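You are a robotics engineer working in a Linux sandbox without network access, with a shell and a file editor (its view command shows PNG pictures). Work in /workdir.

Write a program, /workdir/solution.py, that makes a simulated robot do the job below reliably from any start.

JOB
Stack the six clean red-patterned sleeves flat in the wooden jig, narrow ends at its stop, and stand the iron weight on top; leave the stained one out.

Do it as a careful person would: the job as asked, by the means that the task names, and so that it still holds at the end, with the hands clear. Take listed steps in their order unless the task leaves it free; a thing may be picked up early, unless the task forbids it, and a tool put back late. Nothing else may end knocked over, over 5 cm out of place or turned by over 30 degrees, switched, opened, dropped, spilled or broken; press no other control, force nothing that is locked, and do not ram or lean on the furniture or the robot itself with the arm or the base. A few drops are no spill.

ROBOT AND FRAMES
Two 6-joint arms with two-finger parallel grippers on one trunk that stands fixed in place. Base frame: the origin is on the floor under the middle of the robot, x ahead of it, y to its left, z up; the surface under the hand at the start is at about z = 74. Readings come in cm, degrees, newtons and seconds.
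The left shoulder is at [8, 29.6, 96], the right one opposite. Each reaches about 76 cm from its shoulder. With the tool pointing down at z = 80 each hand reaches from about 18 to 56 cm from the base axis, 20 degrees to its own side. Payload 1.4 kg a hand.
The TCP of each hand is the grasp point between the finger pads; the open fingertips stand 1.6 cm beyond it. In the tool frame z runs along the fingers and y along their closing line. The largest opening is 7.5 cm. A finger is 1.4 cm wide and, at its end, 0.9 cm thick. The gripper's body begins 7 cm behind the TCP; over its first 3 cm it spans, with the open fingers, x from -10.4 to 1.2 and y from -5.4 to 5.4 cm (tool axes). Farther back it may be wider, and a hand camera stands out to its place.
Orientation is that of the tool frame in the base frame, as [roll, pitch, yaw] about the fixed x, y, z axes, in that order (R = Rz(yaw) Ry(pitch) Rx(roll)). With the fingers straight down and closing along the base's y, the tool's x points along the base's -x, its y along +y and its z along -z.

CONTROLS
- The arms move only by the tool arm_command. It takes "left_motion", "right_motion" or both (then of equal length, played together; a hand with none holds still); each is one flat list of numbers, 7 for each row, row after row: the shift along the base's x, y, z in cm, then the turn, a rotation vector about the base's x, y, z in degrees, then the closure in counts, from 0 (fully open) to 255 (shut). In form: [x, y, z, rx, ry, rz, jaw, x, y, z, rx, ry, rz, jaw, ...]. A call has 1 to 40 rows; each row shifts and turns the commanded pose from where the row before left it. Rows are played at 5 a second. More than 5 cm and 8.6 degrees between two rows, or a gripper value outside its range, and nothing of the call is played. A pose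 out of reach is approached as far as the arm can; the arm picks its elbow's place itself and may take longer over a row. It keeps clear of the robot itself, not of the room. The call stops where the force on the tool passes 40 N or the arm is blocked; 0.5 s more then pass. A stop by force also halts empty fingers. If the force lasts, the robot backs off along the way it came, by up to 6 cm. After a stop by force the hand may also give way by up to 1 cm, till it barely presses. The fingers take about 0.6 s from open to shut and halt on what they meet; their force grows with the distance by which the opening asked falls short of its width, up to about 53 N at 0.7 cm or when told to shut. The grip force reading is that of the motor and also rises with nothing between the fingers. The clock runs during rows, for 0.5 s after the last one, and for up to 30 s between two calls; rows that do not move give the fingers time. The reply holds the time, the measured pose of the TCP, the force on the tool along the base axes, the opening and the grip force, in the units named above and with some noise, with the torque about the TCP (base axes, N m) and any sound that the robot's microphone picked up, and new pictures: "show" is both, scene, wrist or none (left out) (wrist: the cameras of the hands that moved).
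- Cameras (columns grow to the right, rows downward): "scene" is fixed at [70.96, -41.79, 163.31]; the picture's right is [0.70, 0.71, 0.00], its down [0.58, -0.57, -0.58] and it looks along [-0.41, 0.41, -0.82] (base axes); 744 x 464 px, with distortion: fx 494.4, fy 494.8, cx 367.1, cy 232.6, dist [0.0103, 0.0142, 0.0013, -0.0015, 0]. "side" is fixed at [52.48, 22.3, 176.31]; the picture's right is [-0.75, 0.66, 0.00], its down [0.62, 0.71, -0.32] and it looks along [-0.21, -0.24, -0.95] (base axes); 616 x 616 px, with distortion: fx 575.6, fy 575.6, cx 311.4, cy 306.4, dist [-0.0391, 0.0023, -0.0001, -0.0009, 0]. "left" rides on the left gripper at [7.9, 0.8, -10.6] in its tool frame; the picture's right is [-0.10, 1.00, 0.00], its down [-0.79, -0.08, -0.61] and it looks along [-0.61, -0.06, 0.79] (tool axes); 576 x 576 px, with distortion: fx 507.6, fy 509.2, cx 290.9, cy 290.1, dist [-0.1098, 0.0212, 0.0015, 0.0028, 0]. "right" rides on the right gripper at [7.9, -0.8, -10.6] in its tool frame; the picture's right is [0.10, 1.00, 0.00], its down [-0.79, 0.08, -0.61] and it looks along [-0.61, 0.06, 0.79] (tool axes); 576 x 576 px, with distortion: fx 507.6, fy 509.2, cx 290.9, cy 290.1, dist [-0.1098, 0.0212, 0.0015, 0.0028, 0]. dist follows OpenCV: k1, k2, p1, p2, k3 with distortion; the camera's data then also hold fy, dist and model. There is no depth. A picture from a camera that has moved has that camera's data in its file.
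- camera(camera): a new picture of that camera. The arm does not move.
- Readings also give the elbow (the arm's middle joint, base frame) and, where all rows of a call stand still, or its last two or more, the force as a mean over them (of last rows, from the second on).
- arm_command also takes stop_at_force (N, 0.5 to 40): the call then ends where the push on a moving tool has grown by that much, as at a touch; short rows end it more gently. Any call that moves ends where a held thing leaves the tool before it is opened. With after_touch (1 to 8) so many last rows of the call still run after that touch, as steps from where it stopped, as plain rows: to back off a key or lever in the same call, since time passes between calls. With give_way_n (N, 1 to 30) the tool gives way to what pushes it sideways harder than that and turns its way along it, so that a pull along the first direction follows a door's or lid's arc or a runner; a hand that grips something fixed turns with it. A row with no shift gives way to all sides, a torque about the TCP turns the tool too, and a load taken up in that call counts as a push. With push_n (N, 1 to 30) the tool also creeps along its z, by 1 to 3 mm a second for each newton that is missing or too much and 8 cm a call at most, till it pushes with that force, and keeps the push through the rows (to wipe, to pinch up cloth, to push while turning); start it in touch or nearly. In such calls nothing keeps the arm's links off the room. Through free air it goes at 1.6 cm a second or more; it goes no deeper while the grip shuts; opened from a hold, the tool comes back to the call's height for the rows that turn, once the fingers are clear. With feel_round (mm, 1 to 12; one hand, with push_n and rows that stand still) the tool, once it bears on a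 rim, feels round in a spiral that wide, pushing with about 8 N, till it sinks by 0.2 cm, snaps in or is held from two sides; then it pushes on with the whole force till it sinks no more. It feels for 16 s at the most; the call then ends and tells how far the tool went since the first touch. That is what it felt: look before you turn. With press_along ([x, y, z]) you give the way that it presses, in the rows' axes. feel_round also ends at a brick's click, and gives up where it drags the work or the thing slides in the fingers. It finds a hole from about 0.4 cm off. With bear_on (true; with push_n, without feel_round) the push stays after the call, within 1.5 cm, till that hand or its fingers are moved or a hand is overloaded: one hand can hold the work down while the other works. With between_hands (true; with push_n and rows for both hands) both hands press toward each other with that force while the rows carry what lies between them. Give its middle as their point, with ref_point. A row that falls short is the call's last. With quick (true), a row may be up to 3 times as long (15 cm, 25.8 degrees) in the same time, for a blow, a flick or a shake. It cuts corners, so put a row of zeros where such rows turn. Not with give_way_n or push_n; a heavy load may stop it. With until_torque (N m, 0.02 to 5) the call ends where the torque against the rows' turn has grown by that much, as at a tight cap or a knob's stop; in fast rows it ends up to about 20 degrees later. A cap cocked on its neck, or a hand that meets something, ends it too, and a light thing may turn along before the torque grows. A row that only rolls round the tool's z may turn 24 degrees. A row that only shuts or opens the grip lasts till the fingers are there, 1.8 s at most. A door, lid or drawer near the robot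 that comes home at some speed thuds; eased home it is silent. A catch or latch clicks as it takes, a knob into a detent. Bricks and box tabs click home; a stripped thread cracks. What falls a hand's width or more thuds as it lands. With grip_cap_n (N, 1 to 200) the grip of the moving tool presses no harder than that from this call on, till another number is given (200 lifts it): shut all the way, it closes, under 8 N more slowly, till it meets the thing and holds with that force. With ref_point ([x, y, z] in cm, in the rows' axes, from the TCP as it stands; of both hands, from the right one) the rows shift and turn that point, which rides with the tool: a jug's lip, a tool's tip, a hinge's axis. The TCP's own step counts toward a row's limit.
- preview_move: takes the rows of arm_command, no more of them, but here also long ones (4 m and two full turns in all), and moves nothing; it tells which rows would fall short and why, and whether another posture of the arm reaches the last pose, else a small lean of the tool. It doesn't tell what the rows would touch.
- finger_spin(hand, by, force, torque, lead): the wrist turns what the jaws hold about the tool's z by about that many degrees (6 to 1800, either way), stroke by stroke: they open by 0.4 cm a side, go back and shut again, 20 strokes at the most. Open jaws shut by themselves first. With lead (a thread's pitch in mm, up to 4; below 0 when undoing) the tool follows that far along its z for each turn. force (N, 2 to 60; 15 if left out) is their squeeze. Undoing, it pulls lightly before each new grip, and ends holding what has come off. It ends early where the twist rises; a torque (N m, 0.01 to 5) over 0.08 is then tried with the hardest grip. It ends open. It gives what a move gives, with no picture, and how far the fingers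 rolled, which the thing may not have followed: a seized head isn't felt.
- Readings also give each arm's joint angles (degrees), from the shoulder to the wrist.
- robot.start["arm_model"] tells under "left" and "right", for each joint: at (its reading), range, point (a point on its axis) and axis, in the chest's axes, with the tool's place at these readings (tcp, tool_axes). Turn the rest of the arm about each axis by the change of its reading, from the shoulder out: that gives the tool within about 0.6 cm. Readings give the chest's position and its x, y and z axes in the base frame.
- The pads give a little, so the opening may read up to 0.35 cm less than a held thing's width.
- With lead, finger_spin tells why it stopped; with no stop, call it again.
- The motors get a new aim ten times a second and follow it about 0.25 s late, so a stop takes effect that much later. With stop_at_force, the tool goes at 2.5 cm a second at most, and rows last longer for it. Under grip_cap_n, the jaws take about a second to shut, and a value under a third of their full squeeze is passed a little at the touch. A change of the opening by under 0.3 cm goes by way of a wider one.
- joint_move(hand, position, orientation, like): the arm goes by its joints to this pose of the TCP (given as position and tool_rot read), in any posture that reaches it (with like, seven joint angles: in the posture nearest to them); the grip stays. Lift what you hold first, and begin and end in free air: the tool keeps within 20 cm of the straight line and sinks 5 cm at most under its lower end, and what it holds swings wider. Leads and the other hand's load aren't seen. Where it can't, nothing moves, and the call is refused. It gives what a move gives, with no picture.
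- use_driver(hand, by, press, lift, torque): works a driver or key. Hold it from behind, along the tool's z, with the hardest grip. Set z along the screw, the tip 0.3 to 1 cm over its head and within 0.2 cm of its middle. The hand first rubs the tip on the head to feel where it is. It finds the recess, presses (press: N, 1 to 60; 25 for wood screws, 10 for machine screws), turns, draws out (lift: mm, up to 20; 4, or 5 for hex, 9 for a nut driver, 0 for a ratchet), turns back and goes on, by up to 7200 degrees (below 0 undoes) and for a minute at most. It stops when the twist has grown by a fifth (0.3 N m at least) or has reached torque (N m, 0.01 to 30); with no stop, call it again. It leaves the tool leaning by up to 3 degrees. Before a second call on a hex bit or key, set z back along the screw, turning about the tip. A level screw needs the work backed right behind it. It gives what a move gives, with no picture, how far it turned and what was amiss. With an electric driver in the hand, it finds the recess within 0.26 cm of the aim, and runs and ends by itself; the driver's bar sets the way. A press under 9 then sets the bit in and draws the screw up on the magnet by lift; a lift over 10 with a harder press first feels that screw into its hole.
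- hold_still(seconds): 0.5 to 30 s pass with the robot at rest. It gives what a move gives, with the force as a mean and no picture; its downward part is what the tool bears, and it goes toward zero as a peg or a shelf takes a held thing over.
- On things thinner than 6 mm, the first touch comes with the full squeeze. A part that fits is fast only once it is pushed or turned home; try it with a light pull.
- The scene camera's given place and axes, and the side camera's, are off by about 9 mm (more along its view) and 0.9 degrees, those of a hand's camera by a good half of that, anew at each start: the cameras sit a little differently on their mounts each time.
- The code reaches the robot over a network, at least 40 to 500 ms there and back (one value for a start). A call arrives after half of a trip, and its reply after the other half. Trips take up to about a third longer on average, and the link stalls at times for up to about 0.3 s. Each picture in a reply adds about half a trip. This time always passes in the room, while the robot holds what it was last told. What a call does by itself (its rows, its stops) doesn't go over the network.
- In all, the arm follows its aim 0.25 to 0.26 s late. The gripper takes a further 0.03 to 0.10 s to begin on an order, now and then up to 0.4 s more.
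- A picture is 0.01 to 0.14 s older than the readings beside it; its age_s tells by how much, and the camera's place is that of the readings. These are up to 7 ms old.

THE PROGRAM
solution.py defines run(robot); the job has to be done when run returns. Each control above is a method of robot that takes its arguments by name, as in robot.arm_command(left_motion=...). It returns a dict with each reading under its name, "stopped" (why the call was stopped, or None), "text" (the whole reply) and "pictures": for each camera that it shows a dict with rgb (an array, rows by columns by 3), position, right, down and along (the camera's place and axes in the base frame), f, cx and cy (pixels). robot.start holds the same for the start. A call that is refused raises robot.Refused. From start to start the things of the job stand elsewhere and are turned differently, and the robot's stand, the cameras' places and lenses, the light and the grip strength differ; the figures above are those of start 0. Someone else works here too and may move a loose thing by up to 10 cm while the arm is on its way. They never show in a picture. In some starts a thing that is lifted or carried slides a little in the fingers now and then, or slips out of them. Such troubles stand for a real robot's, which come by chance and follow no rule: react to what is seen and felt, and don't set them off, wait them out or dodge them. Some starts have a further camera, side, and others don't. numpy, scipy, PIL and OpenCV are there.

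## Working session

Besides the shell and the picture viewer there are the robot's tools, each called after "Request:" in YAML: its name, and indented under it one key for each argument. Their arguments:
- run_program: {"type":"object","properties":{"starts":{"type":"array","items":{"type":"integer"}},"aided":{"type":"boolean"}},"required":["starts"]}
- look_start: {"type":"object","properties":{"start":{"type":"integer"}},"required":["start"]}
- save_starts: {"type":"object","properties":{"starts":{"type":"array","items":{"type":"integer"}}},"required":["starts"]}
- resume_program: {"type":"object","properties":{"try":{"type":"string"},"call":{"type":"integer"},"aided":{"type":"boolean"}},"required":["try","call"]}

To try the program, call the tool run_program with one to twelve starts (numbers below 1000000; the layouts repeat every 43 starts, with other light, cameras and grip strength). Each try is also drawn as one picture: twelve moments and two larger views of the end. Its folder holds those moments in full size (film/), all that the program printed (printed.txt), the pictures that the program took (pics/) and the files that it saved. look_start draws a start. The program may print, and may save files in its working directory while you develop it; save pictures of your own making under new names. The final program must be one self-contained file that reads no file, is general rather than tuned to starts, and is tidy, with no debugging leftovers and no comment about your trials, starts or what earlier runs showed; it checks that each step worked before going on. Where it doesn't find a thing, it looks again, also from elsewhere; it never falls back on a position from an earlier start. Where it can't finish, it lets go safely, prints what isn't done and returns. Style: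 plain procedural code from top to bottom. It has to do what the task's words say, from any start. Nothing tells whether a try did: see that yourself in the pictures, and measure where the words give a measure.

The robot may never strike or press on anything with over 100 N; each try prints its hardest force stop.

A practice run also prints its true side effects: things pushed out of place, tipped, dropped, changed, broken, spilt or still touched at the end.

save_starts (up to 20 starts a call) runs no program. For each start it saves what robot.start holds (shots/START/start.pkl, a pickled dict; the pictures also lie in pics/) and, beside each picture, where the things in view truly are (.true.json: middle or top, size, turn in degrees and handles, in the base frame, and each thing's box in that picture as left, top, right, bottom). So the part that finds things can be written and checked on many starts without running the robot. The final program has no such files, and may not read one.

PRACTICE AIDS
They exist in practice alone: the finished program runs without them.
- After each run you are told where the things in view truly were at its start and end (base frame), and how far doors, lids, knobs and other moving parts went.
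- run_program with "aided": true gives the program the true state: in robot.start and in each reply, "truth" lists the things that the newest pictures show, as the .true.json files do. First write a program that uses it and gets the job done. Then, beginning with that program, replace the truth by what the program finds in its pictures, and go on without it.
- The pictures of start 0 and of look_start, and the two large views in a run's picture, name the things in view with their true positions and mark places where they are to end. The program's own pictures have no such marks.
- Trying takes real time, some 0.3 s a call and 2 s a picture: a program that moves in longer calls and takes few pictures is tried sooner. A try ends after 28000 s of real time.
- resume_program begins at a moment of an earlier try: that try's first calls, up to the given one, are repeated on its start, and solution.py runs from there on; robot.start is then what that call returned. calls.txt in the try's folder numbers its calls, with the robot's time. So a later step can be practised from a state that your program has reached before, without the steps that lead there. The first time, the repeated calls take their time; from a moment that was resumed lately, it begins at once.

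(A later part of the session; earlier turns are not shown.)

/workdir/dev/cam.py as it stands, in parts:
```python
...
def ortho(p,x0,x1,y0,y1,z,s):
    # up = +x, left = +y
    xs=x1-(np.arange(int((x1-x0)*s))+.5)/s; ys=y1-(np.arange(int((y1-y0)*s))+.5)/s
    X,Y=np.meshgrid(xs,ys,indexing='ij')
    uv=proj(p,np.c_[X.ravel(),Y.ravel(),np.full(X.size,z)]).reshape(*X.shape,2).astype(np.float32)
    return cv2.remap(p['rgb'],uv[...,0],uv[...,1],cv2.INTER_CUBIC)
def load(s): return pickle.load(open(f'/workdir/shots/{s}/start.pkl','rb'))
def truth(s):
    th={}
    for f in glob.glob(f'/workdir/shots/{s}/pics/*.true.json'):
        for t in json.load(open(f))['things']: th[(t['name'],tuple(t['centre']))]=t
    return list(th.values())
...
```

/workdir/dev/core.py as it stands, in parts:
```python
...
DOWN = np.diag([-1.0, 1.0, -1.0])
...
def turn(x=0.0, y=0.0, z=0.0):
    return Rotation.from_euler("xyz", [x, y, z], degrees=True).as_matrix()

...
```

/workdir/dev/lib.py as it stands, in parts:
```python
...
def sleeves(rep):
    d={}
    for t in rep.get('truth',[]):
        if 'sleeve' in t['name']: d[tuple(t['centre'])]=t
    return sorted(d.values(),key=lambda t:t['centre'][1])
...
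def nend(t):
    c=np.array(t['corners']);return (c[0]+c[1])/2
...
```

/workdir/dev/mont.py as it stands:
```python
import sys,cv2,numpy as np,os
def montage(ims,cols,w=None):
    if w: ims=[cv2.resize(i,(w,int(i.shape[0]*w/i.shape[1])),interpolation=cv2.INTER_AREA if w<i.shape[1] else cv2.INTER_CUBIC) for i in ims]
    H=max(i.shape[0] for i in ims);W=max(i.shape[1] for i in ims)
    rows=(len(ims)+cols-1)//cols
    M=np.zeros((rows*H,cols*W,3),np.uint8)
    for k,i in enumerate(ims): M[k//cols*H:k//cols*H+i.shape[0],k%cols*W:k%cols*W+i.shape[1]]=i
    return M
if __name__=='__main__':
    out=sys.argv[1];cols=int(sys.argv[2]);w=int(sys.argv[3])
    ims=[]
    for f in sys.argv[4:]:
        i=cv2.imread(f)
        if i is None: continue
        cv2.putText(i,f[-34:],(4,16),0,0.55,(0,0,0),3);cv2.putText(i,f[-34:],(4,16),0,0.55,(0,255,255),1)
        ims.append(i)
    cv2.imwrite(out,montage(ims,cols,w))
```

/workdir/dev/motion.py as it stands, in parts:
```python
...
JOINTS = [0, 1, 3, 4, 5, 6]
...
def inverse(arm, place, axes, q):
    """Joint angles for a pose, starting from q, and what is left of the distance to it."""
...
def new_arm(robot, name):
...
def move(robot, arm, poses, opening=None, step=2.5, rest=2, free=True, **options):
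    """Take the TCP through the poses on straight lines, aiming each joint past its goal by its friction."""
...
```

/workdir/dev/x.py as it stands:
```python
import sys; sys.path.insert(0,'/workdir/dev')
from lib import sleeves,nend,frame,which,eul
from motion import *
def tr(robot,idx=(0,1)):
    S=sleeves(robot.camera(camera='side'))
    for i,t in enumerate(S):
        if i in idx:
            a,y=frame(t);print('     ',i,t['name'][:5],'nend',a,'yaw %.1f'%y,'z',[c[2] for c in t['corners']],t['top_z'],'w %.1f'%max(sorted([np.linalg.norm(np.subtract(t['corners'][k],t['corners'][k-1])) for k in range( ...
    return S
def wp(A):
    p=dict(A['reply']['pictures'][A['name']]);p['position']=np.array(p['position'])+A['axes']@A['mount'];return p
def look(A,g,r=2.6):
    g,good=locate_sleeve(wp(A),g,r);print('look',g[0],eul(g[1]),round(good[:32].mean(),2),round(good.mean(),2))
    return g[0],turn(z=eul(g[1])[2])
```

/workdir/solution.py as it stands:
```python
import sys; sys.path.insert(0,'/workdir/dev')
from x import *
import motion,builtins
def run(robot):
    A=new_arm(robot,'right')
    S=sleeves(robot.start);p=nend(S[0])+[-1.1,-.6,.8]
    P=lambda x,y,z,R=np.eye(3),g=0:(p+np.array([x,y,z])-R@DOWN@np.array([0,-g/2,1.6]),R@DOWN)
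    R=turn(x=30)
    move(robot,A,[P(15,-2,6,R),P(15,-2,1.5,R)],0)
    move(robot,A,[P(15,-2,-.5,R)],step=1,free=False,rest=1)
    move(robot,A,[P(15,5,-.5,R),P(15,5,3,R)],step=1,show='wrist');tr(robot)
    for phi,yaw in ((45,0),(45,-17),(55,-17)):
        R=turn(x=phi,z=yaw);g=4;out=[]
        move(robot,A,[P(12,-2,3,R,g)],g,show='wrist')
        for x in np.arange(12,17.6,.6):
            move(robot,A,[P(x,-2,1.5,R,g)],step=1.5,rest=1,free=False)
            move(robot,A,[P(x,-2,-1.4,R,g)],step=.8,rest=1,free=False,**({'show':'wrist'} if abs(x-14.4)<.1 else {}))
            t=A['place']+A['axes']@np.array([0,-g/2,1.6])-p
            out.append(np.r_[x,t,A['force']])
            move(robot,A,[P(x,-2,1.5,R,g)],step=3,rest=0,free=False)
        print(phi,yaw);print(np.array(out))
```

View /workdir/dev/a.png

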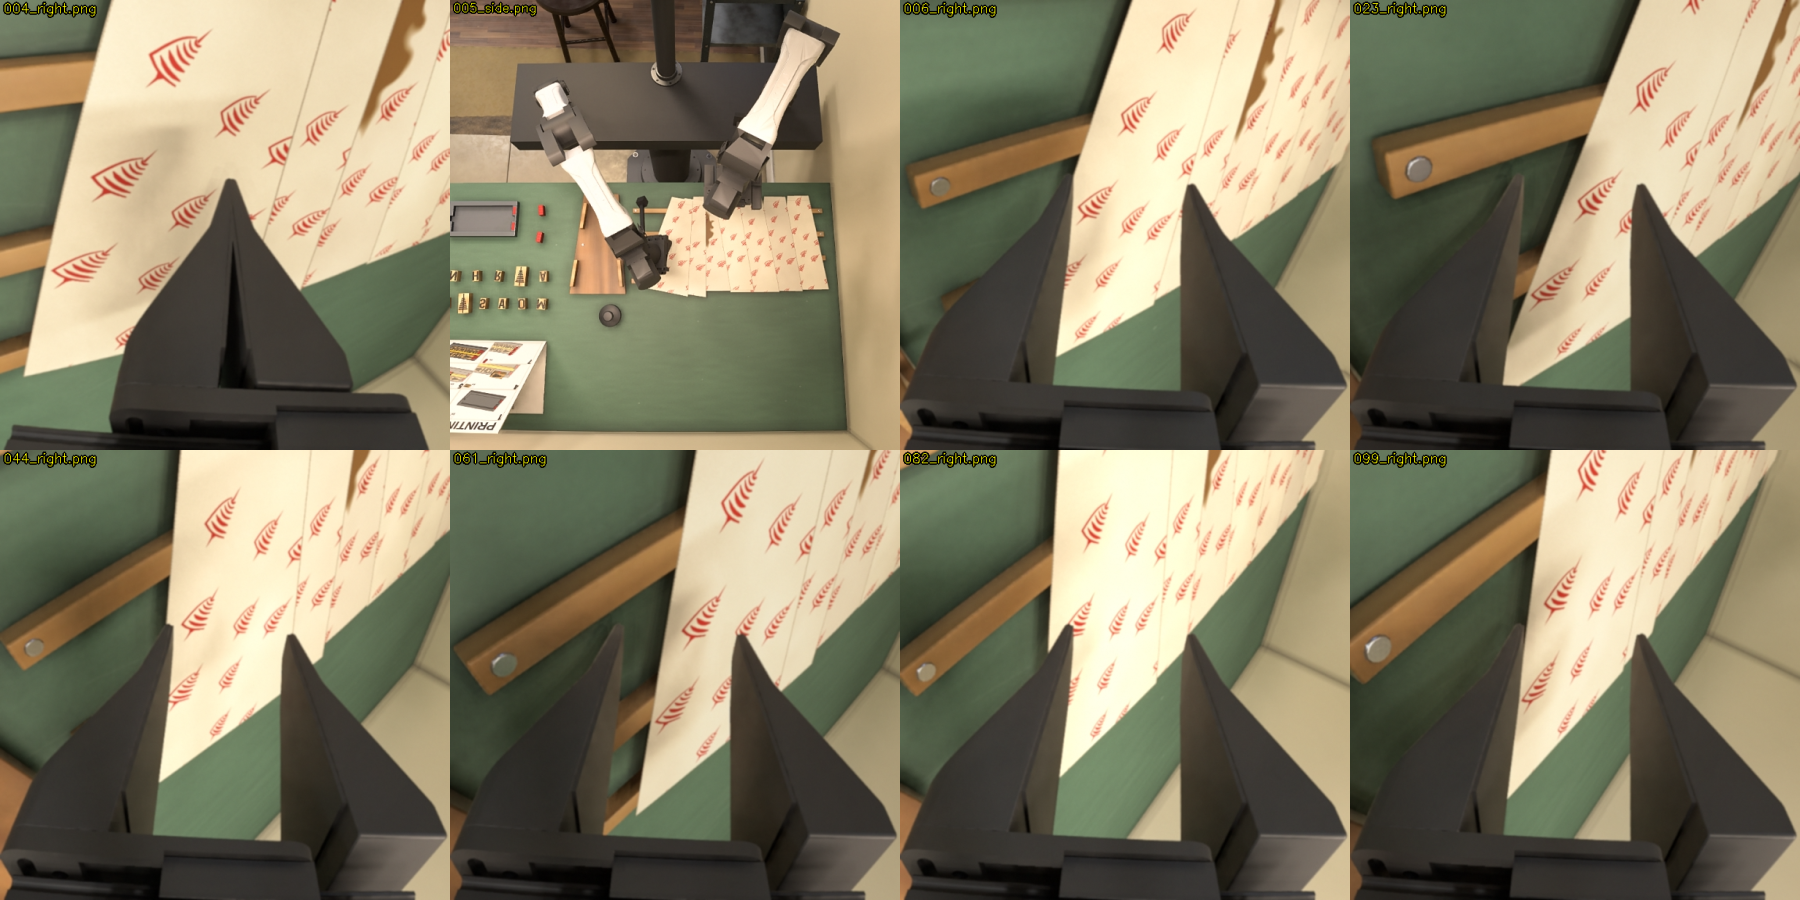

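```bash
cd /workdir && for r in 017 018; do tail -n 20 runs/${r}_start1/solution.py; cat runs/${r}_start1/printed.txt | cut -c1-200; done
```

```text
def run(robot):
    A=new_arm(robot,'right')
    S=sleeves(robot.start);p=nend(S[0]);print(p)
    phi=45;g=6;R=turn(x=phi)@DOWN
    tip=R@np.array([0,-g/2,1.6])
    e=p+np.array([13.9,-4.4,0])+(-1.0,-1,1.2)-tip
    P=lambda *d:(e+d,R)
    move(robot,A,[P(0,-1.5,6),P(0,-1.5,2)],g)
    move(robot,A,[P(0,-1.5,1)],show='wrist')
    move(robot,A,[P(0,-1.5,-1.6)],step=1,free=False,show='wrist')
    z=A['place'][2]-e[2];print('table',z)
    move(robot,A,[P(0,-1.5,z+.15)],show='wrist')
    move(robot,A,[P(0,1.2,z+.15)],step=.6,free=False,show='wrist');tr(robot)
    move(robot,A,[],0,rest=4,show='wrist');tr(robot);print(A['gap'])
    move(robot,A,[P(0,1,4)],show='both');tr(robot)
    move(robot,A,[P(0,0,12)],show='both');tr(robot)
    if A['gap']>0.05:
        move(robot,A,[(e+(0,0,12),turn(x=75)@DOWN)],show='both');tr(robot)
        move(robot,A,[(e+(0,0,12),turn(x=25)@DOWN)],show='both');tr(robot)
    print(A['lead'])
[29.7 -3.  75. ]
  mv t 5.0 err [-0.44 -0.09 -0.54] [-0.5  1.1  0.2] F [0.6 0.1 2.5] gap 6.02 
  mv t 6.3 err [-0.04 -0.08  0.02] [ 0.1  0.2 -0.5] F [0.1 0.1 3.4] gap 6.02 
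  mv t 8.1 err [-0.08  0.08  0.29] [0.  0.2 0. ] F [-4.4 -1.3  4.8] gap 5.97 
table -1.3126911934581216
  mv t 9.5 err [ 0.05 -0.04  0.01] [ 0.1 -0.  -0.2] F [ 4.8  1.2 -3.8] gap 6.0 
  mv t 11.7 err [ 0.4  -1.56 -0.08] [-2.27  1.25 -2.58] F [-8.4 -8.2  6.1] gap 6.0 
      0 red-p nend [29.7 -3.  75. ] yaw -0.6 z [75.0, 75.0, 75.0, 75.1] 75.1
      1 red-p nend [30.3  4.  75. ] yaw -0.2 z [75.0, 75.0, 75.0, 75.1] 75.1
      0 red-p nend [29.7 -3.  75. ] yaw -0.6 z [75.0, 75.0, 75.0, 75.1] 75.1
      1 red-p nend [30.3  4.  75. ] yaw -0.2 z [75.0, 75.0, 75.0, 75.1] 75.1
0.01
  mv t 15.9 err [0.25 0.2  0.28] [ 0.2 -0.6  0.1] F [-0.5  1.4 -3.5] gap 0.01 
      0 red-p nend [29.7 -3.  75. ] yaw -0.6 z [75.0, 75.0, 75.0, 75.1] 75.1
      1 red-p nend [30.3  4.  75. ] yaw -0.2 z [75.0, 75.0, 75.0, 75.1] 75.1
  mv t 18.3 err [-0.11  0.01 -0.05] [ 0.1 -0.2  0.2] F [-1.   1.2 -3.9] gap 0.01 
      0 red-p nend [29.7 -3.  75. ] yaw -0.6 z [75.0, 75.0, 75.0, 75.1] 75.1
      1 red-p nend [30.3  4.  75. ] yaw -0.2 z [75.0, 75.0, 75.0, 75.1] 75.1
[[-0.27 -1.24 -1.21 -0.74 -0.9  -0.51]
 [ 0.23  1.16  0.74  1.1   0.84  0.34]]
def run(robot):
    A=new_arm(robot,'right')
    S=sleeves(robot.start);p=nend(S[0]);print(p)
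    phi=45;g=6;R=turn(x=phi)@DOWN
    tip=R@np.array([0,-g/2,1.6])
    e=p+np.array([13.9,-4.4,0])+(-1.0,-1,1.2)-tip
    P=lambda *d:(e+d,R)
    move(robot,A,[P(0,-1.5,6),P(0,-1.5,2)],g)
    move(robot,A,[P(0,-1.5,1)],show='wrist')
    move(robot,A,[P(0,-1.5,-1.6)],step=1,free=False,show='wrist')
    z=A['place'][2]-e[2];print('table',z)
    move(robot,A,[P(0,-1.5,z+.38)],show='wrist')
    move(robot,A,[P(0,1.5,z+.42)],step=.6,free=False,show='wrist');tr(robot)
    move(robot,A,[],0,rest=4,show='wrist');tr(robot);print(A['gap'])
    move(robot,A,[P(0,1,4)],show='both');tr(robot)
    move(robot,A,[P(0,0,12)],show='both');tr(robot)
    if A['gap']>0.05:
        move(robot,A,[(e+(0,0,12),turn(x=75)@DOWN)],show='both');tr(robot)
        move(robot,A,[(e+(0,0,12),turn(x=25)@DOWN)],show='both');tr(robot)
    print(A['lead'])
[29.7 -3.  75. ]
  mv t 4.9 err [-0.53 -0.06 -0.53] [-0.4  1.1 -0.2] F [0.  0.1 2.6] gap 6.02 
  mv t 6.2 err [ 0.13 -0.02  0.01] [ 0.   0.2 -0.2] F [-5.7 -0.1  2.3] gap 6.02 
  mv t 7.9 err [-0.64 -0.07  0.28] [-0.1  1.1  0.1] F [-2.8 -1.1  5.7] gap 5.97 
table -1.3226911934581267
  mv t 9.3 err [-0.17  0.01 -0.08] [-0.1  0.2  0. ] F [ 0.   0.2 -3.6] gap 6.0 
  mv t 11.5 err [ 0.3  -1.61 -0.16] [-2.88  1.16 -2.37] F [-9.2 -7.8  5. ] gap 6.01 
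      0 red-p nend [29.7 -3.  75. ] yaw -0.6 z [75.0, 75.0, 75.0, 75.1] 75.1
      1 red-p nend [30.3  4.  75. ] yaw -0.2 z [75.0, 75.0, 75.0, 75.1] 75.1
      0 red-p nend [29.7 -3.  75. ] yaw -0.6 z [75.0, 75.0, 75.0, 75.1] 75.1
      1 red-p nend [30.3  4.  75. ] yaw -0.2 z [75.0, 75.0, 75.0, 75.1] 75.1
0.0
  mv t 15.8 err [0.19 0.06 0.19] [ 0.1 -0.6  0.2] F [ 0.   0.4 -3.8] gap 0.0 
      0 red-p nend [29.7 -3.  75. ] yaw -0.6 z [75.0, 75.0, 75.0, 75.1] 75.1
      1 red-p nend [30.3  4.  75. ] yaw -0.2 z [75.0, 75.0, 75.0, 75.1] 75.1
  mv t 18.2 err [-0.13  0.06  0.12] [ 0.  -0.1  0.1] F [-1.8  0.2 -4.6] gap 0.0 
      0 red-p nend [29.7 -3.  75. ] yaw -0.6 z [75.0, 75.0, 75.0, 75.1] 75.1
      1 red-p nend [30.3  4.  75. ] yaw -0.2 z [75.0, 75.0, 75.0, 75.1] 75.1
[[-0.38 -1.11 -1.02 -0.73 -1.05 -0.57]
 [ 0.2   1.11  1.17  0.78  0.76  0.26]]
```

```bash
cd /workdir && cat > solution.py <<'E'
import sys; sys.path.insert(0,'/workdir/dev')
from x import *
def run(robot):
    A=new_arm(robot,'right')
    S=sleeves(robot.start);p0=nend(S[0])+[-1.1,-1.0,.8]
    for k in (0,1):
        p=nend(sleeves(robot.start)[k])+[-1.1,-1.0,.8]
        P=lambda x,y,z,R=np.eye(3),g=0,p=p:(p+np.array([x,y,z])-R@DOWN@np.array([0,-g/2,1.6]),R@DOWN)
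        tip=lambda g:A['place']+A['axes']@np.array([0,-g/2,1.6])-p
        R=turn(x=42 if k==0 else 47,z=-14);g=3.5;x=14.6
        move(robot,A,[P(x,-6,6,R,g),P(x,-6,3,R,g)],g)
        move(robot,A,[P(x,-6,1,R,g)],show='wrist')
        move(robot,A,[P(x,-6,-1.3,R,g)],step=1,free=False,show='wrist')
        z=tip(g)[2];print('table',tip(g))
        move(robot,A,[P(x,-6,z+.3,R,g)])
        move(robot,A,[P(x,-4,z+.3,R,g)],step=.6,free=False,show='wrist')
        move(robot,A,[P(x+.2,-2.7,z+.3,R,g)],step=.6,free=False,show='wrist');tr(robot,(0,1,2))
        move(robot,A,[],0,rest=4,show='wrist');print(A['gap'],tip(0))
        t=tip(0)
        move(robot,A,[P(t[0],t[1]+.5,3,R),P(t[0],t[1]+2,6,R)],show='both');tr(robot,(0,1,2))
        move(robot,A,[P(t[0],t[1],13,R)],show='both');tr(robot,(0,1,2))
        if k==0:
            move(robot,A,[P(t[0],t[1]-16,15,turn(x=15,z=-14))],show='both');tr(robot,(0,1,2))
        move(robot,A,[P(t[0]+1.5,t[1]-16.5,12,R,p=p0)],show='both');tr(robot,(0,1,2))
        move(robot,A,[P(t[0]+1.5,t[1]-14.5,6,R,p=p0)],show='both');tr(robot,(0,1,2))
        R=turn(x=55,z=-14)
        move(robot,A,[P(t[0]+1.5,t[1]-16.5,1,R,p=p0)],show='both');tr(robot,(0,1,2))
        move(robot,A,[],1.5,rest=3,show='wrist')
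        move(robot,A,[P(t[0]+1.5,t[1]-19.5,1,R,p=p0),P(t[0]+1.5,t[1]-19.5,8,R,p=p0)],show='both');tr(robot,(0,1,2))
E
```

```text
(no output)
```

Request:
run_program:
  starts: [1]
  aided: true

```text
start 1: the program ran to its end; ended at 64 s after 44 calls; force stops 0; side effects: none; picture: runs/022_start1/film.png
truly, at the start (base frame, cm): red-patterned sleeve middle [43.4, 39.2, 75.0]; red-patterned sleeve middle [43.7, 31.9, 75.0]; red-patterned sleeve middle [44.0, 25.1, 75.0]; red-patterned sleeve middle [43.4, 17.9, 75.0]; red-patterned sleeve middle [44.0, 3.9, 75.0]; red-patterned sleeve middle [43.4, -3.2, 75.0]; round iron weight middle [63.7, -15.8, 76.3], turned -60.0 degrees; red locking key middle [33.5, -37.0, 75.0], turned -83.0 degrees; steel printing frame middle [36.0, -54.5, 74.9], turned -90.0 degrees; red locking key middle [41.5, -37.0, 75.0], turned -98.0 degrees; stained red-patterned sleeve middle [43.7, 11.1, 75.0]; spit picture block middle [52.8, -41.5, 75.2], turned -2.0 degrees; letter r block middle [52.8, -48.0, 75.2], turned -96.0 degrees; letter a block middle [52.8, -35.0, 75.2], turned -87.0 degrees; letter a block middle [60.5, -46.1, 75.2], turned 88.0 degrees; letter o block middle [60.5, -40.6, 75.2], turned -85.0 degrees
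truly, at the end (base frame, cm): red-patterned sleeve middle [43.4, 39.2, 75.0]; red-patterned sleeve middle [43.7, 31.9, 75.0]; red-patterned sleeve middle [44.0, 25.1, 75.0]; red-patterned sleeve middle [43.4, 17.9, 75.0]; red-patterned sleeve middle [45.2, -20.0, 76.1]; red-patterned sleeve middle [46.9, -20.4, 75.6]; round iron weight middle [63.7, -15.8, 76.3], turned -60.0 degrees; red locking key middle [41.5, -37.0, 75.0], turned -98.0 degrees; letter a block middle [52.8, -35.0, 75.2], turned -87.0 degrees; red locking key middle [33.5, -37.0, 75.0], turned -83.0 degrees; spit picture block middle [52.8, -41.5, 75.2], turned -2.0 degrees; letter m block middle [60.5, -35.0, 75.2], turned -94.0 degrees; letter o block middle [60.5, -40.6, 75.2], turned -85.0 degrees; letter r block middle [52.8, -48.0, 75.2], turned -96.0 degrees; stained red-patterned sleeve middle [44.1, 11.6, 75.0]; letter a block middle [60.5, -46.1, 75.2], turned 88.0 degrees
.27  0.17 -0.2 ] F [-5.3 -2.5  3. ] gap 3.53 
  mv t 45.2 err [ 0.07 -0.22 -0.08] [-0.19  0.05 -0.2 ] F [-5.8 -3.2  2. ] gap 3.53 
      0 red-p nend [ 31.4  -19.5   75.25] yaw 1.6 z [75.2, 75.3, 75.2, 76.7] 77.1 w 12.0
      1 red-p nend [30.1  4.1 75. ] yaw 2.6 z [75.0, 75.0, 75.0, 75.1] 75.1 w 12.0
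      2 stain nend [29.95 11.   75.  ] yaw 0.6 z [75.0, 75.0, 75.0, 75.1] 75.1 w 12.0
0.15 [15.22 -1.72  0.54]
  mv t 49.6 err [ 0.05 -0.09 -0.12] [-0.1   0.44 -0.4 ] F [-0.1 -0.7 -4.8] gap 0.15 
      0 red-p nend [ 31.4  -19.5   75.25] yaw 1.6 z [75.2, 75.3, 75.2, 76.7] 77.1 w 12.0
      1 red-p nend [30.6   3.5  77.45] yaw 9.0 z [75.5, 79.4, 80.6, 75.1] 81.7 w 11.9
      2 stain nend [30.4  12.25 75.  ] yaw -2.7 z [75.0, 75.0, 75.1, 75.0] 75.1 w 12.0
  mv t 51.7 err [-0.32  0.15  0.41] [0.8  0.32 0.4 ] F [-0.3  0.2 -3.2] gap 0.15 
      0 red-p nend [ 31.4  -19.5   75.25] yaw 1.6 z [75.2, 75.3, 75.2, 76.7] 77.1 w 12.0
      1 red-p nend [29.85  2.4  85.65] yaw 0.2 z [87.5, 84.8, 77.1, 83.8] 89.3 w 11.9
      2 stain nend [30.4  12.25 75.  ] yaw -2.7 z [75.0, 75.0, 75.1, 75.0] 75.1 w 12.0
  mv t 55.3 err [-0.08 -0.14 -0.01] [ 0.24  0.15 -0.2 ] F [-7.4  3.8  0.4] gap 0.15 
      0 red-p nend [ 31.15 -22.7   83.6 ] yaw 3.5 z [85.6, 83.9, 76.1, 81.6] 87.7 w 11.9
      1 red-p nend [ 31.4  -19.5   75.25] yaw 1.6 z [75.2, 75.3, 75.2, 76.7] 77.0 w 12.0
      2 stain nend [30.4  12.25 75.  ] yaw -2.7 z [75.0, 75.0, 75.1, 75.0] 75.1 w 12.0
  mv t 57.5 err [ 0.09 -0.28  0.24] [ 0.1  -0.02 -0.2 ] F [ 0.3 -1.3  3.7] gap 0.15 
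      0 red-p nend [ 32.3  -18.4   77.85] yaw -0.8 z [76.6, 79.1, 76.4, 75.2] 79.4 w 12.0
      1 red-p nend [ 31.3  -18.55  78.95] yaw -0.1 z [77.0, 80.9, 77.9, 75.3] 82.0 w 11.7
      2 stain nend [30.4  12.25 75.  ] yaw -2.7 z [75.0, 75.0, 75.1, 75.0] 75.1 w 12.0
  mv t 59.6 err [ 0.24 -0.07  0.05] [-0.12 -0.49 -0.1 ] F [-6.6  3.2  3.7] gap 0.15 
      0 red-p nend [ 33.2 -19.2  75.3] yaw 1.3 z [75.4, 75.2, 76.3, 77.1] 77.1 w 12.0
      1 red-p nend [ 31.6  -18.65  75.95] yaw -1.6 z [75.2, 76.7, 78.7, 82.1] 82.1 w 11.9
      2 stain nend [30.4  12.25 75.  ] yaw -2.7 z [75.0, 75.0, 75.1, 75.0] 75.1 w 12.0
  mv t 63.8 err [ 0.07 -0.08  0.04] [-0.24 -0.15  0.2 ] F [ 0.6  0.1 -2.8] gap 1.56 
      0 red-p nend [ 33.3 -20.4  75.2] yaw 0.3 z [75.2, 75.2, 76.2, 76.7] 76.8 w 11.9
      1 red-p nend [ 31.6 -19.9  75.2] yaw -0.6 z [75.2, 75.2, 77.3, 77.7] 77.7 w 12.0
      2 stain nend [30.4  12.25 75.  ] yaw -2.7 z [75.0, 75.0, 75.1, 75.0] 75.1 w 12.0
```

```bash
cd /workdir
head -50 runs/022_start1/printed.txt | cut -c1-150; cd runs/022_start1/pics; ls *.png | tr '\n' ' '; python3 /workdir/dev/mont.py /workdir/dev/a.png 5 380 $(ls *right.png | tail -n +2 | head -13)
```

```text
  mv t 5.0 err [-0.63 -0.04 -0.62] [-0.32  1.21  0.31] F [0.3 0.2 2.7] gap 3.52 
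  mv t 6.2 err [ 0.03 -0.    0.07] [ 0.02  0.1  -0.3 ] F [-1.6  0.   3.3] gap 3.52 
  mv t 8.0 err [-0.2  -0.02  0.22] [ 0.1   0.39 -0.  ] F [-0.8 -0.6  5.1] gap 3.47 
table [14.39 -6.02 -1.08]
  mv t 9.4 err [0.24 0.06 0.19] [-0.   -0.41 -0.1 ] F [-0.6  0.7 -4.1] gap 3.5 
  mv t 11.3 err [ 0.2  -0.05  0.07] [-0.   -0.41 -0.3 ] F [-4.3 -2.2  2.5] gap 3.5 
  mv t 13.1 err [ 0.22 -0.04  0.13] [ 0.02 -0.32 -0.2 ] F [-6.  -1.6  3.1] gap 3.5 
      0 red-p nend [30.05 -1.5  75.  ] yaw -2.6 z [75.0, 75.0, 75.1, 75.0] 75.1 w 12.0
      1 red-p nend [30.3  4.  75. ] yaw -0.2 z [75.0, 75.0, 75.0, 75.1] 75.1 w 12.0
      2 stain nend [30. 11. 75.] yaw 0.6 z [75.0, 75.0, 75.0, 75.1] 75.1 w 12.0
0.13 [15.42 -1.44  0.52]
  mv t 17.1 err [ 0.11 -0.06  0.02] [-0.02 -0.1  -0.  ] F [ 0.8 -0.8 -3.6] gap 0.13 
      0 red-p nend [30.15 -2.65 77.75] yaw 7.0 z [75.8, 79.7, 80.9, 75.1] 81.7 w 12.0
      1 red-p nend [30.05  3.8  75.  ] yaw 3.0 z [75.0, 75.0, 75.0, 75.1] 75.1 w 12.0
      2 stain nend [29.95 11.   75.  ] yaw 0.6 z [75.0, 75.0, 75.0, 75.1] 75.1 w 12.0
  mv t 19.2 err [-0.    0.04  0.16] [-0.17 -0.27 -0.  ] F [-1.1  0.7 -3.1] gap 0.13 
      0 red-p nend [29.7 -4.2 85.5] yaw -2.1 z [87.6, 85.6, 76.7, 83.4] 88.9 w 12.0
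      1 red-p nend [30.05  3.8  75.  ] yaw 3.0 z [75.0, 75.0, 75.0, 75.1] 75.1 w 12.0
      2 stain nend [29.95 11.   75.  ] yaw 0.6 z [75.0, 75.0, 75.0, 75.1] 75.1 w 12.0
  mv t 22.2 err [-0.06 -0.11  0.  ] [ 0.44  0.1  -0.2 ] F [-8.6  0.1 -1.7] gap 0.13 
      0 red-p nend [ 28.9 -18.7  86.9] yaw -9.9 z [86.9, 88.7, 77.4, 86.9] 92.2 w 12.0
      1 red-p nend [30.05  3.8  75.  ] yaw 3.0 z [75.0, 75.0, 75.0, 75.1] 75.1 w 12.0
      2 stain nend [29.95 11.   75.  ] yaw 0.6 z [75.0, 75.0, 75.0, 75.1] 75.1 w 12.0
  mv t 24.9 err [-0.02 -0.05 -0.27] [-0.36  0.19 -0.1 ] F [0.3 0.  2.1] gap 0.13 
      0 red-p nend [ 31.25 -21.7   83.8 ] yaw -0.1 z [86.0, 84.2, 75.2, 81.6] 87.4 w 12.0
      1 red-p nend [30.05  3.8  75.  ] yaw 3.0 z [75.0, 75.0, 75.0, 75.1] 75.1 w 12.0
      2 stain nend [29.95 11.   75.  ] yaw 0.6 z [75.0, 75.0, 75.0, 75.1] 75.1 w 12.0
  mv t 27.1 err [-0.04 -0.14  0.25] [ 0.05  0.19 -0.2 ] F [-0.2 -1.6  4.2] gap 0.13 
      0 red-p nend [ 31.65 -19.65  77.35] yaw 2.4 z [75.2, 79.5, 78.2, 75.2] 81.9 w 11.6
      1 red-p nend [30.05  3.8  75.  ] yaw 3.0 z [75.0, 75.0, 75.0, 75.1] 75.1 w 12.0
      2 stain nend [29.95 11.   75.  ] yaw 0.6 z [75.0, 75.0, 75.0, 75.1] 75.1 w 12.0
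  mv t 29.2 err [ 0.03 -0.24 -0.08] [-0.75 -0.12 -0.4 ] F [-6.9  1.4  3.6] gap 0.13 
      0 red-p nend [ 31.4  -18.9   75.55] yaw 1.5 z [75.2, 75.9, 75.2, 80.4] 80.4 w 11.7
      1 red-p nend [30.05  3.8  75.  ] yaw 3.0 z [75.0, 75.0, 75.0, 75.1] 75.1 w 12.0
      2 stain nend [29.95 11.   75.  ] yaw 0.6 z [75.0, 75.0, 75.0, 75.1] 75.1 w 12.0
  mv t 33.3 err [ 0.25 -0.12  0.01] [-0.34 -0.95  0.3 ] F [ 1.9 -1.4 -1.8] gap 1.55 
      0 red-p nend [ 31.4  -19.5   75.25] yaw 1.6 z [75.2, 75.3, 75.2, 76.7] 77.1 w 12.0
      1 red-p nend [30.05  3.8  75.  ] yaw 3.0 z [75.0, 75.0, 75.0, 75.1] 75.1 w 12.0
      2 stain nend [29.95 11.   75.  ] yaw 0.6 z [75.0, 75.0, 75.0, 75.1] 75.1 w 12.0
  mv t 37.2 err [-0.5   0.17 -0.44] [-0.39  0.92  0.4 ] F [ 0.1 -0.4  3.2] gap 3.53 
  mv t 38.5 err [-0.35  0.07 -0.38] [-0.29  0.48  0.2 ] F [0.  0.4 2.9] gap 3.53 
  mv t 40.1 err [-0.41  0.03  0.3 ] [0.91 1.22 0.59] F [-7.  -1.7  4.4] gap 3.53 
table [14.14 -5.94 -1.  ]
  mv t 41.5 err [-0.02  0.06 -0.23] [ 0. -0. -0.] F [ 5.2  1.5 -3.4] gap 3.53 
  mv t 43.4 err [-0.03 -0.25 -0.08] [-0.27  0.17 -0.2 ] F [-5.3 -2.5  3. ] gap 3.53 
  mv t 45.2 err [ 0.07 -0.22 -0.08] [-0.19  0.05 -0.2 ] F [-5.8 -3.2  2. ] gap 3.53 
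      0 red-p nend [ 31.4  -19.5   75.25] yaw 1.6 z [75.2, 75.3, 75.2, 76.7] 77.1 w 12.0
      1 red-p nend [30.1  4.1 75. ] yaw 2.6 z [75.0, 75.0, 75.0, 75.1] 75.1 w 12.0
      2 stain nend [29.95 11.   75.  ] yaw 0.6 z [75.0, 75.0, 75.0, 75.1] 75.1 w 12.0
0.15 [15.22 -1.72  0.54]
000_left.png 000_right.png 000_scene.png 000_side.png 002_right.png 004_right.png 006_right.png 007_right.png 009_side.png 010_right.png 011_right.png 011_scene.png 012_side.png 013_right.png 013_scene.png 014_side.png 015_right.png 015_scene.png 016_side.png 017_right.png 017_scene.png 018_side.png 019_right.png 019_scene.png 020_side.png 021_right.png 021_scene.png 022_side.png 023_right.png 024_right.png 024_scene.png 025_side.png 027_right.png 029_right.png 031_right.png 032_right.png 034_side.png 035_right.png 036_right.png 036_scene.png 037_side.png 038_right.png 038_scene.png 039_side.png 040_right.png 040_scene.png 041_side.png 042_right.png 042_scene.png 043_side.png 044_right.png 044_scene.png 045_side.png 046_right.png 047_right.png 047_scene.png 048_side.png 
```

View /workdir/dev/a.png

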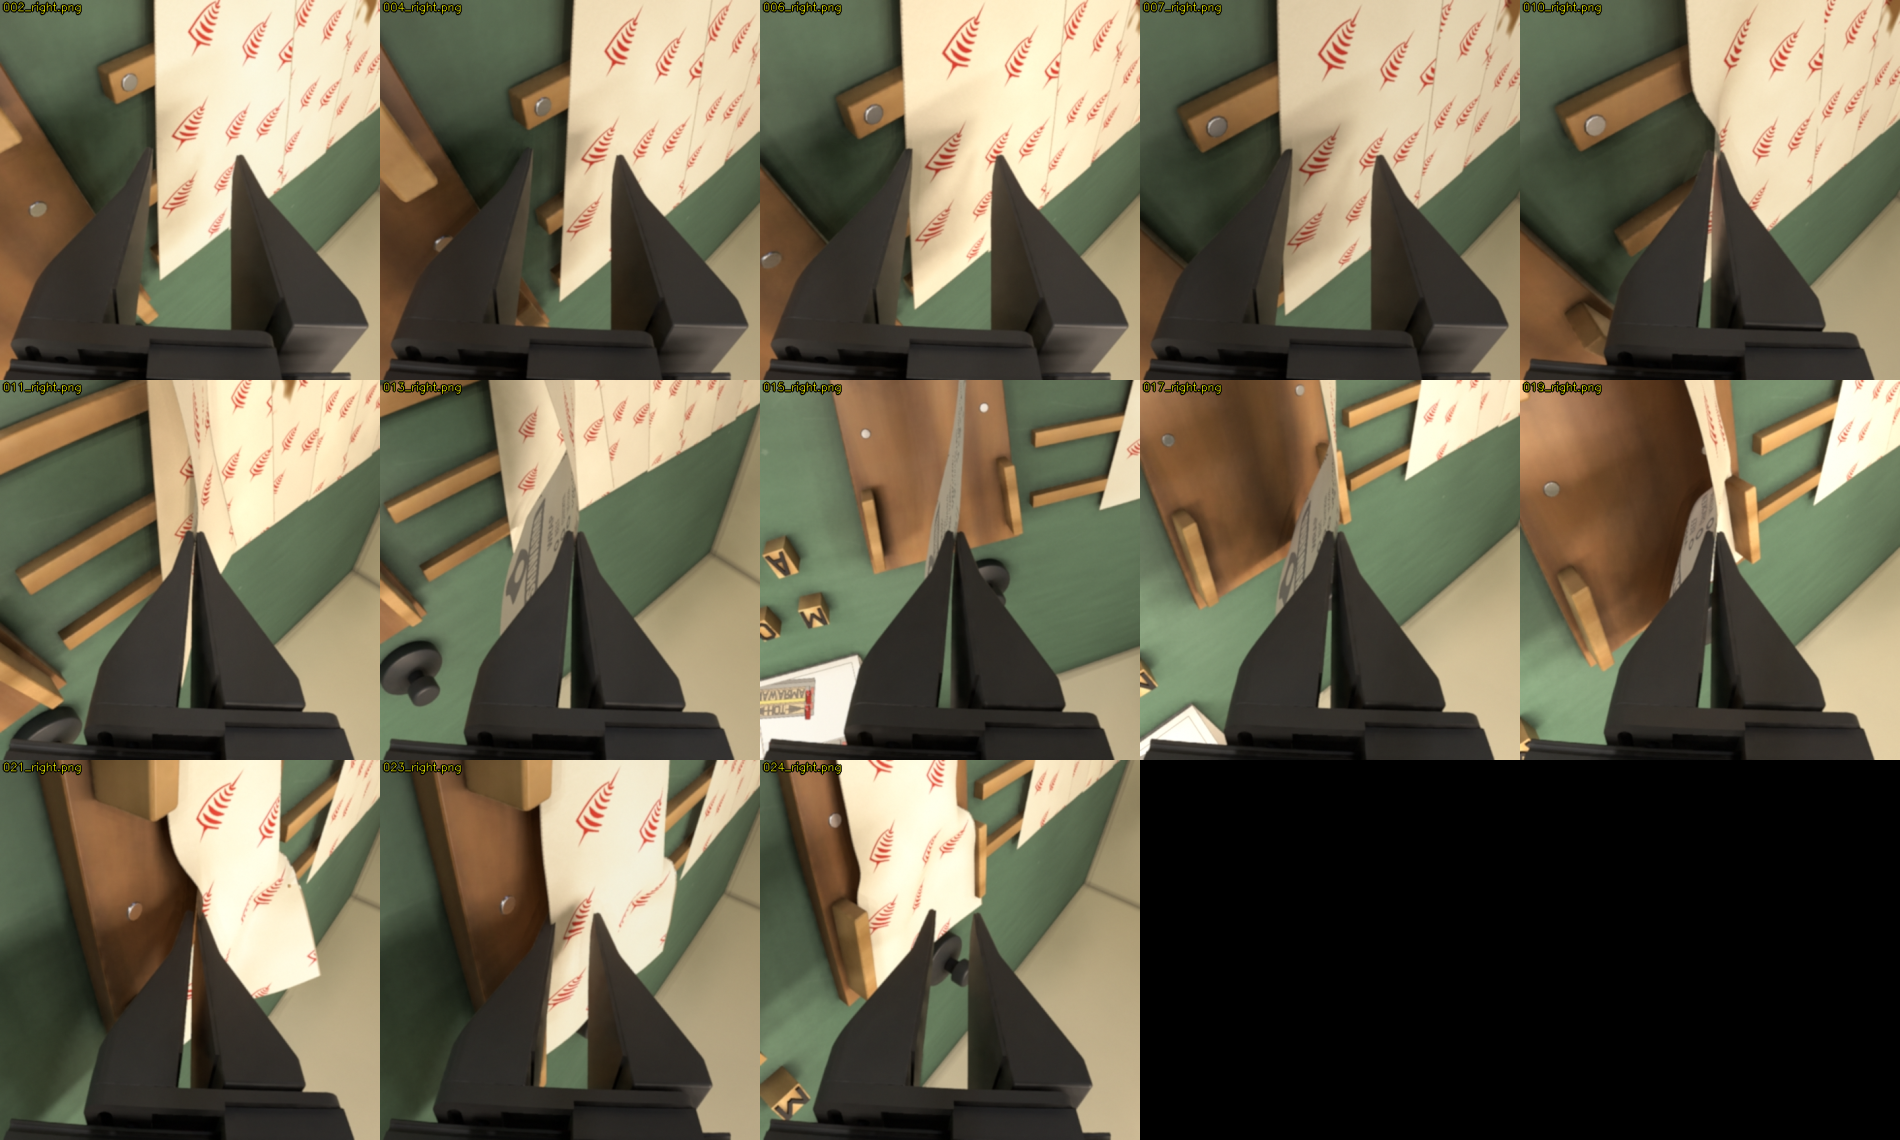

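```bash
cd /workdir/runs/022_start1/pics; cat > /workdir/dev/crop.py <<'E'
import sys,cv2,numpy as np
sys.path.insert(0,'/workdir/dev');from mont import montage
x0,y0,x1,y1,s=map(float,sys.argv[1].split(','));cols=int(sys.argv[2]);ims=[]
for f in sys.argv[3:]:
    i=cv2.resize(cv2.imread(f)[int(y0):int(y1),int(x0):int(x1)],None,fx=s,fy=s,interpolation=cv2.INTER_CUBIC)
    cv2.putText(i,f[-30:],(4,16),0,0.5,(0,0,0),3);cv2.putText(i,f[-30:],(4,16),0,0.5,(0,255,255),1);ims.append(i)
cv2.imwrite('/workdir/dev/a.png',montage(ims,cols))
E
python3 /workdir/dev/crop.py 130,220,330,440,2.2 4 012_side.png 014_side.png 016_side.png 018_side.png 020_side.png 022_side.png 025_side.png 048_side.png; cp /workdir/dev/a.png /workdir/dev/b.png; python3 /workdir/dev/mont.py /workdir/dev/a.png 3 620 013_scene.png 015_scene.png 017_scene.png 019_scene.png 021_scene.png 024_scene.png
```

```text
(no output)
```

View /workdir/dev/b.png

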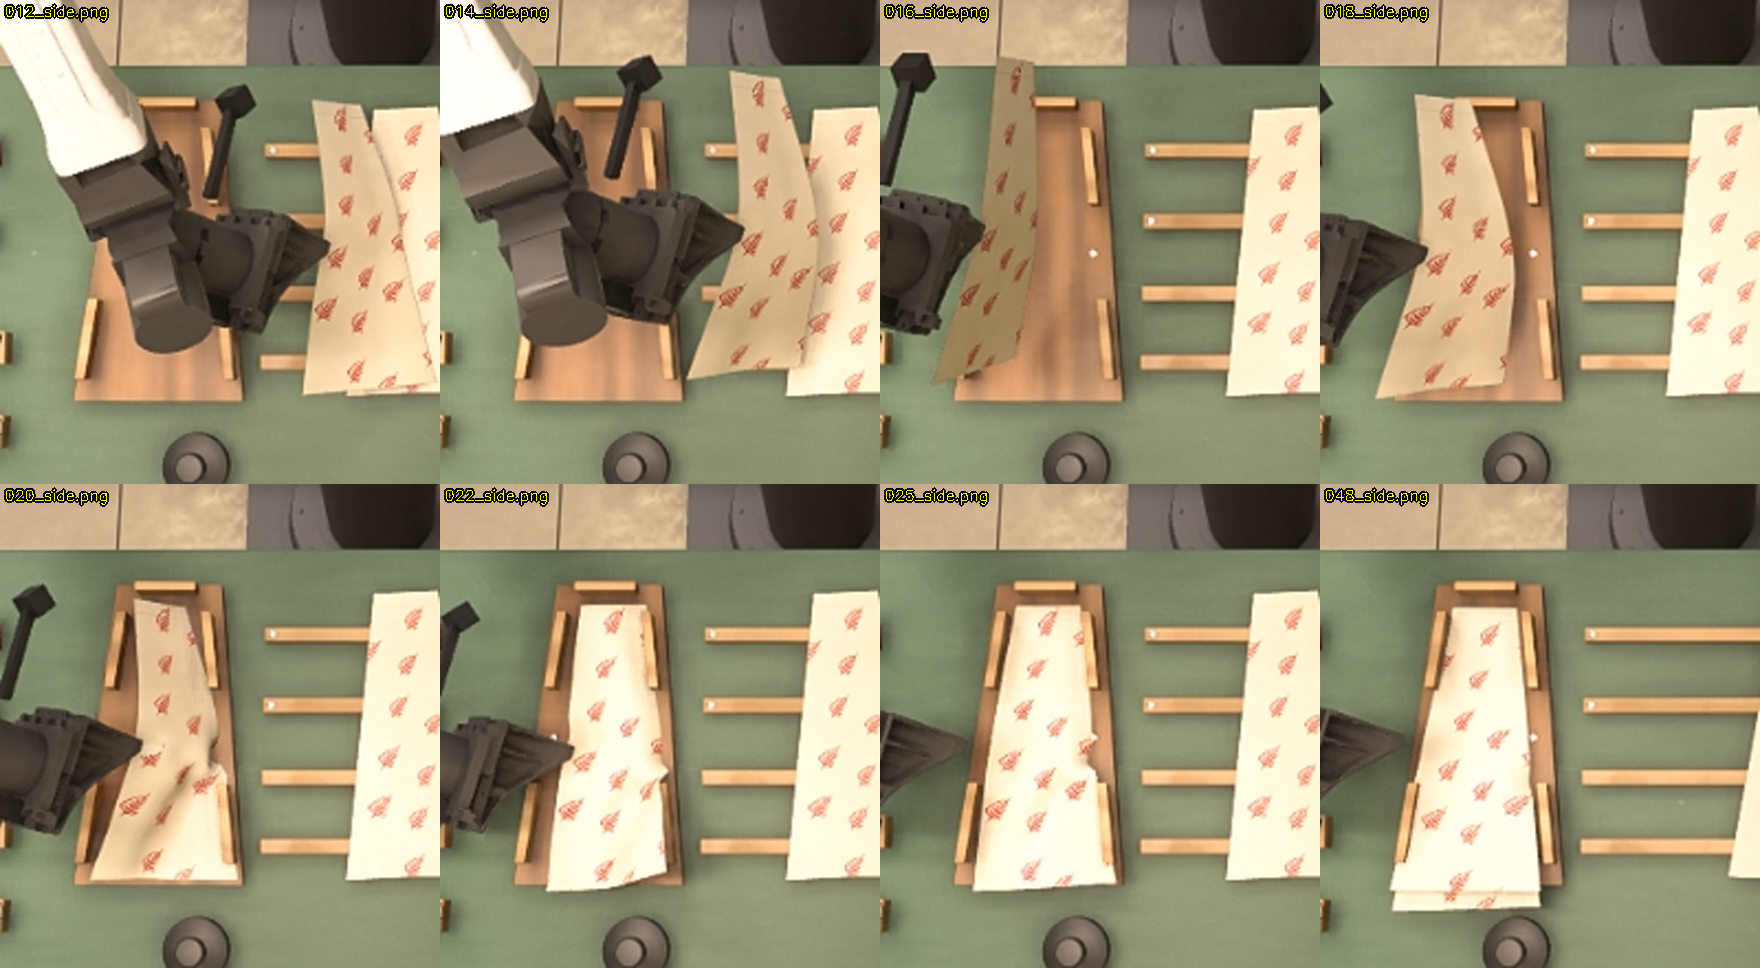

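View /workdir/dev/a.png

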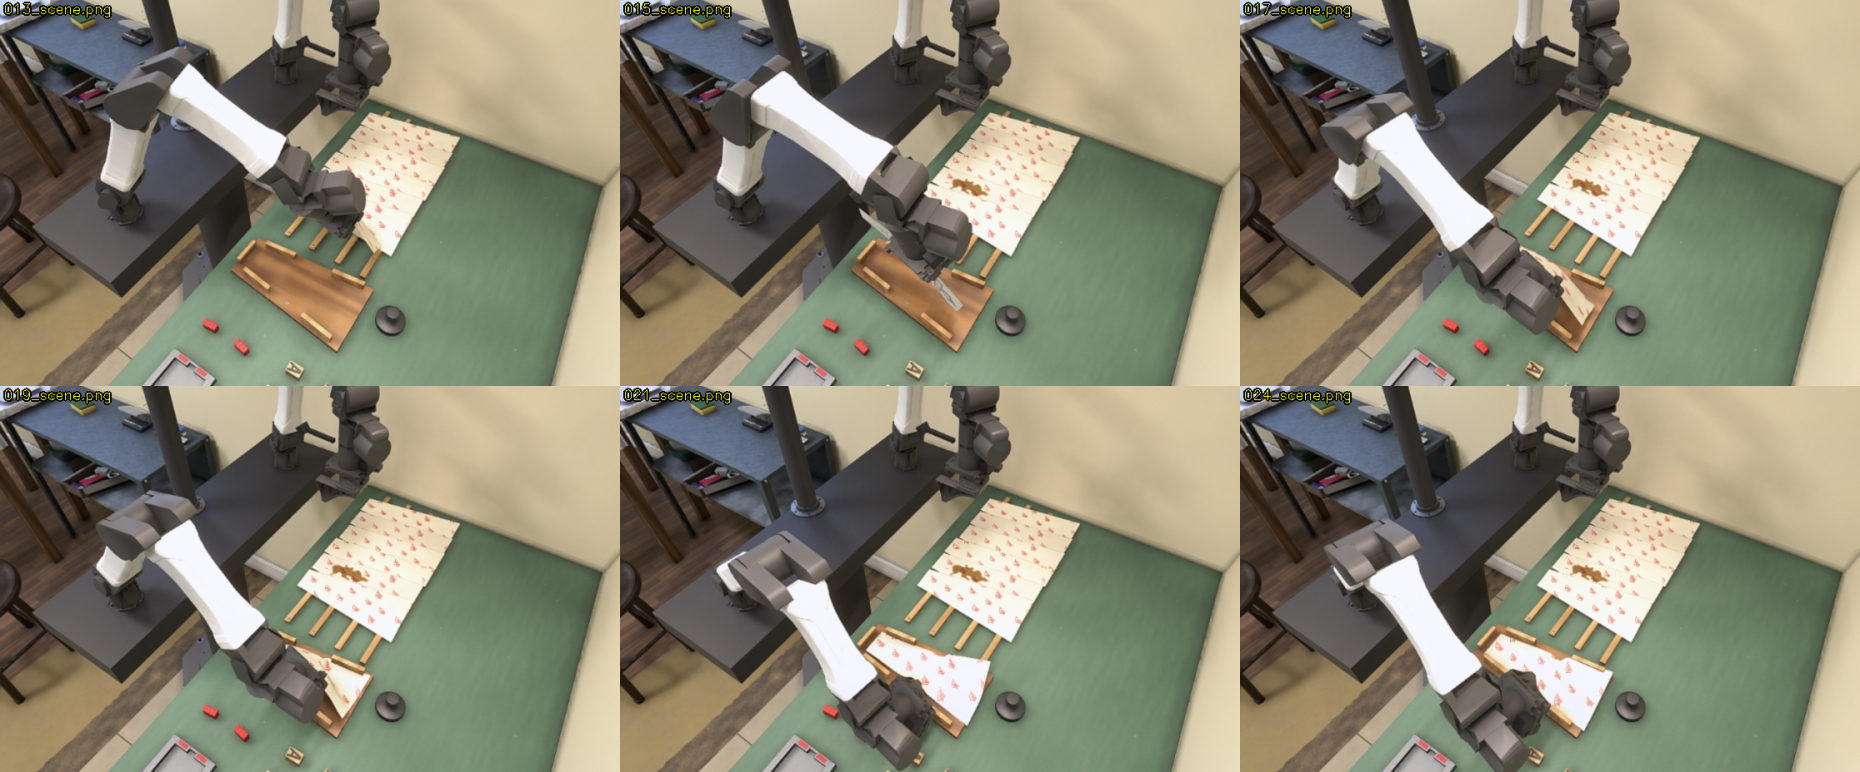

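```bash
cd /workdir
cat > dev/reach.py <<'E'
import sys; sys.path.insert(0,'/workdir/dev')
from motion import *
from cam import load
st=load(1)
class R: start=st
A=new_arm(R,'right');L=new_arm(R,'left')
print(np.array(A['model']['range'])[JOINTS].T); print(np.array(A['model']['point'])[JOINTS]+A['chest'],A['model']['at'])
def ymax(x,phi,yaw,g=3.5):
    Rr=turn(x=phi,z=yaw)@DOWN;q=A['q'];last=None
    for y in np.arange(-15,45,.5):
        q,e=inverse(A,np.array([x,y,74.4])-Rr@[0,-g/2,1.6],Rr,q)
        if e>.05 and y>-10: return last
        last=(y,q.round())
for phi in (45,50,55):
  for yaw in (-14,-25,-35):
    print(phi,yaw,[ymax(x,phi,yaw)[0] for x in (34.3,39.3,44.3)],ymax(44.3,phi,yaw)[1])
E
python3 dev/reach.py
```

```text
[[-148.  -88.    2.  -88.    2. -118.]
 [ 173.  118.  175.   88.  178.  118.]]
[[  5.99 -30.    91.91]
 [  7.78 -30.89  96.  ]
 [ 10.49 -32.25 122.23]
 [ 32.98 -43.51 120.35]
 [ 36.39 -45.22 112.88]
 [ 32.79 -43.44 109.42]] [-26.59, 6.59, 0.0, 101.44, 73.03, 90.31, -26.06]
45 -14 [np.float64(33.0), np.float64(29.5), np.float64(25.0)] [47. 88. 23. 28. 70. 69.]
45 -25 [np.float64(34.5), np.float64(31.5), np.float64(27.5)] [50. 88. 23. 25. 80. 80.]
45 -35 [np.float64(35.0), np.float64(32.5), np.float64(29.0)] [53. 89. 22. 25. 89. 89.]
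50 -14 [np.float64(34.5), np.float64(31.0), np.float64(27.0)] [48. 90. 23. 22. 69. 71.]
50 -25 [np.float64(36.0), np.float64(33.0), np.float64(29.5)] [51. 90. 22. 19. 80. 81.]
50 -35 [np.float64(36.5), np.float64(34.0), np.float64(31.0)] [54. 92. 19. 19. 89. 90.]
55 -14 [np.float64(36.0), np.float64(33.0), np.float64(29.0)] [49. 96. 14. 19. 68. 73.]
55 -25 [np.float64(37.5), np.float64(34.5), np.float64(31.0)] [52. 90. 26. 10. 79. 82.]
55 -35 [np.float64(38.0), np.float64(35.5), np.float64(32.5)] [55. 92. 23. 11. 90. 90.]
```

```bash
cd /workdir && cat > dev/t7.py <<'E'
import sys; sys.path.insert(0,'/workdir/dev')
from cam import *;from mont import montage
from lib import nend
ims=[]
for s in range(30):
    st=load(s)
    if 'side' not in st['pictures']: continue
    T=sorted([t for t in truth(s) if 'sleeve' in t['name']],key=lambda t:t['centre'][1]);p=nend(T[0])
    ims.append(ortho(st['pictures']['side'],p[0]-4,p[0]+32,p[1]-12,p[1]+52,75,10)[...,::-1].copy());cv2.putText(ims[-1],str(s),(5,30),0,1,(0,255,255),2)
print(len(ims))
cv2.imwrite('dev/a.png',montage(ims[:9],3))
E
python3 dev/t7.py
```

```text
30
```

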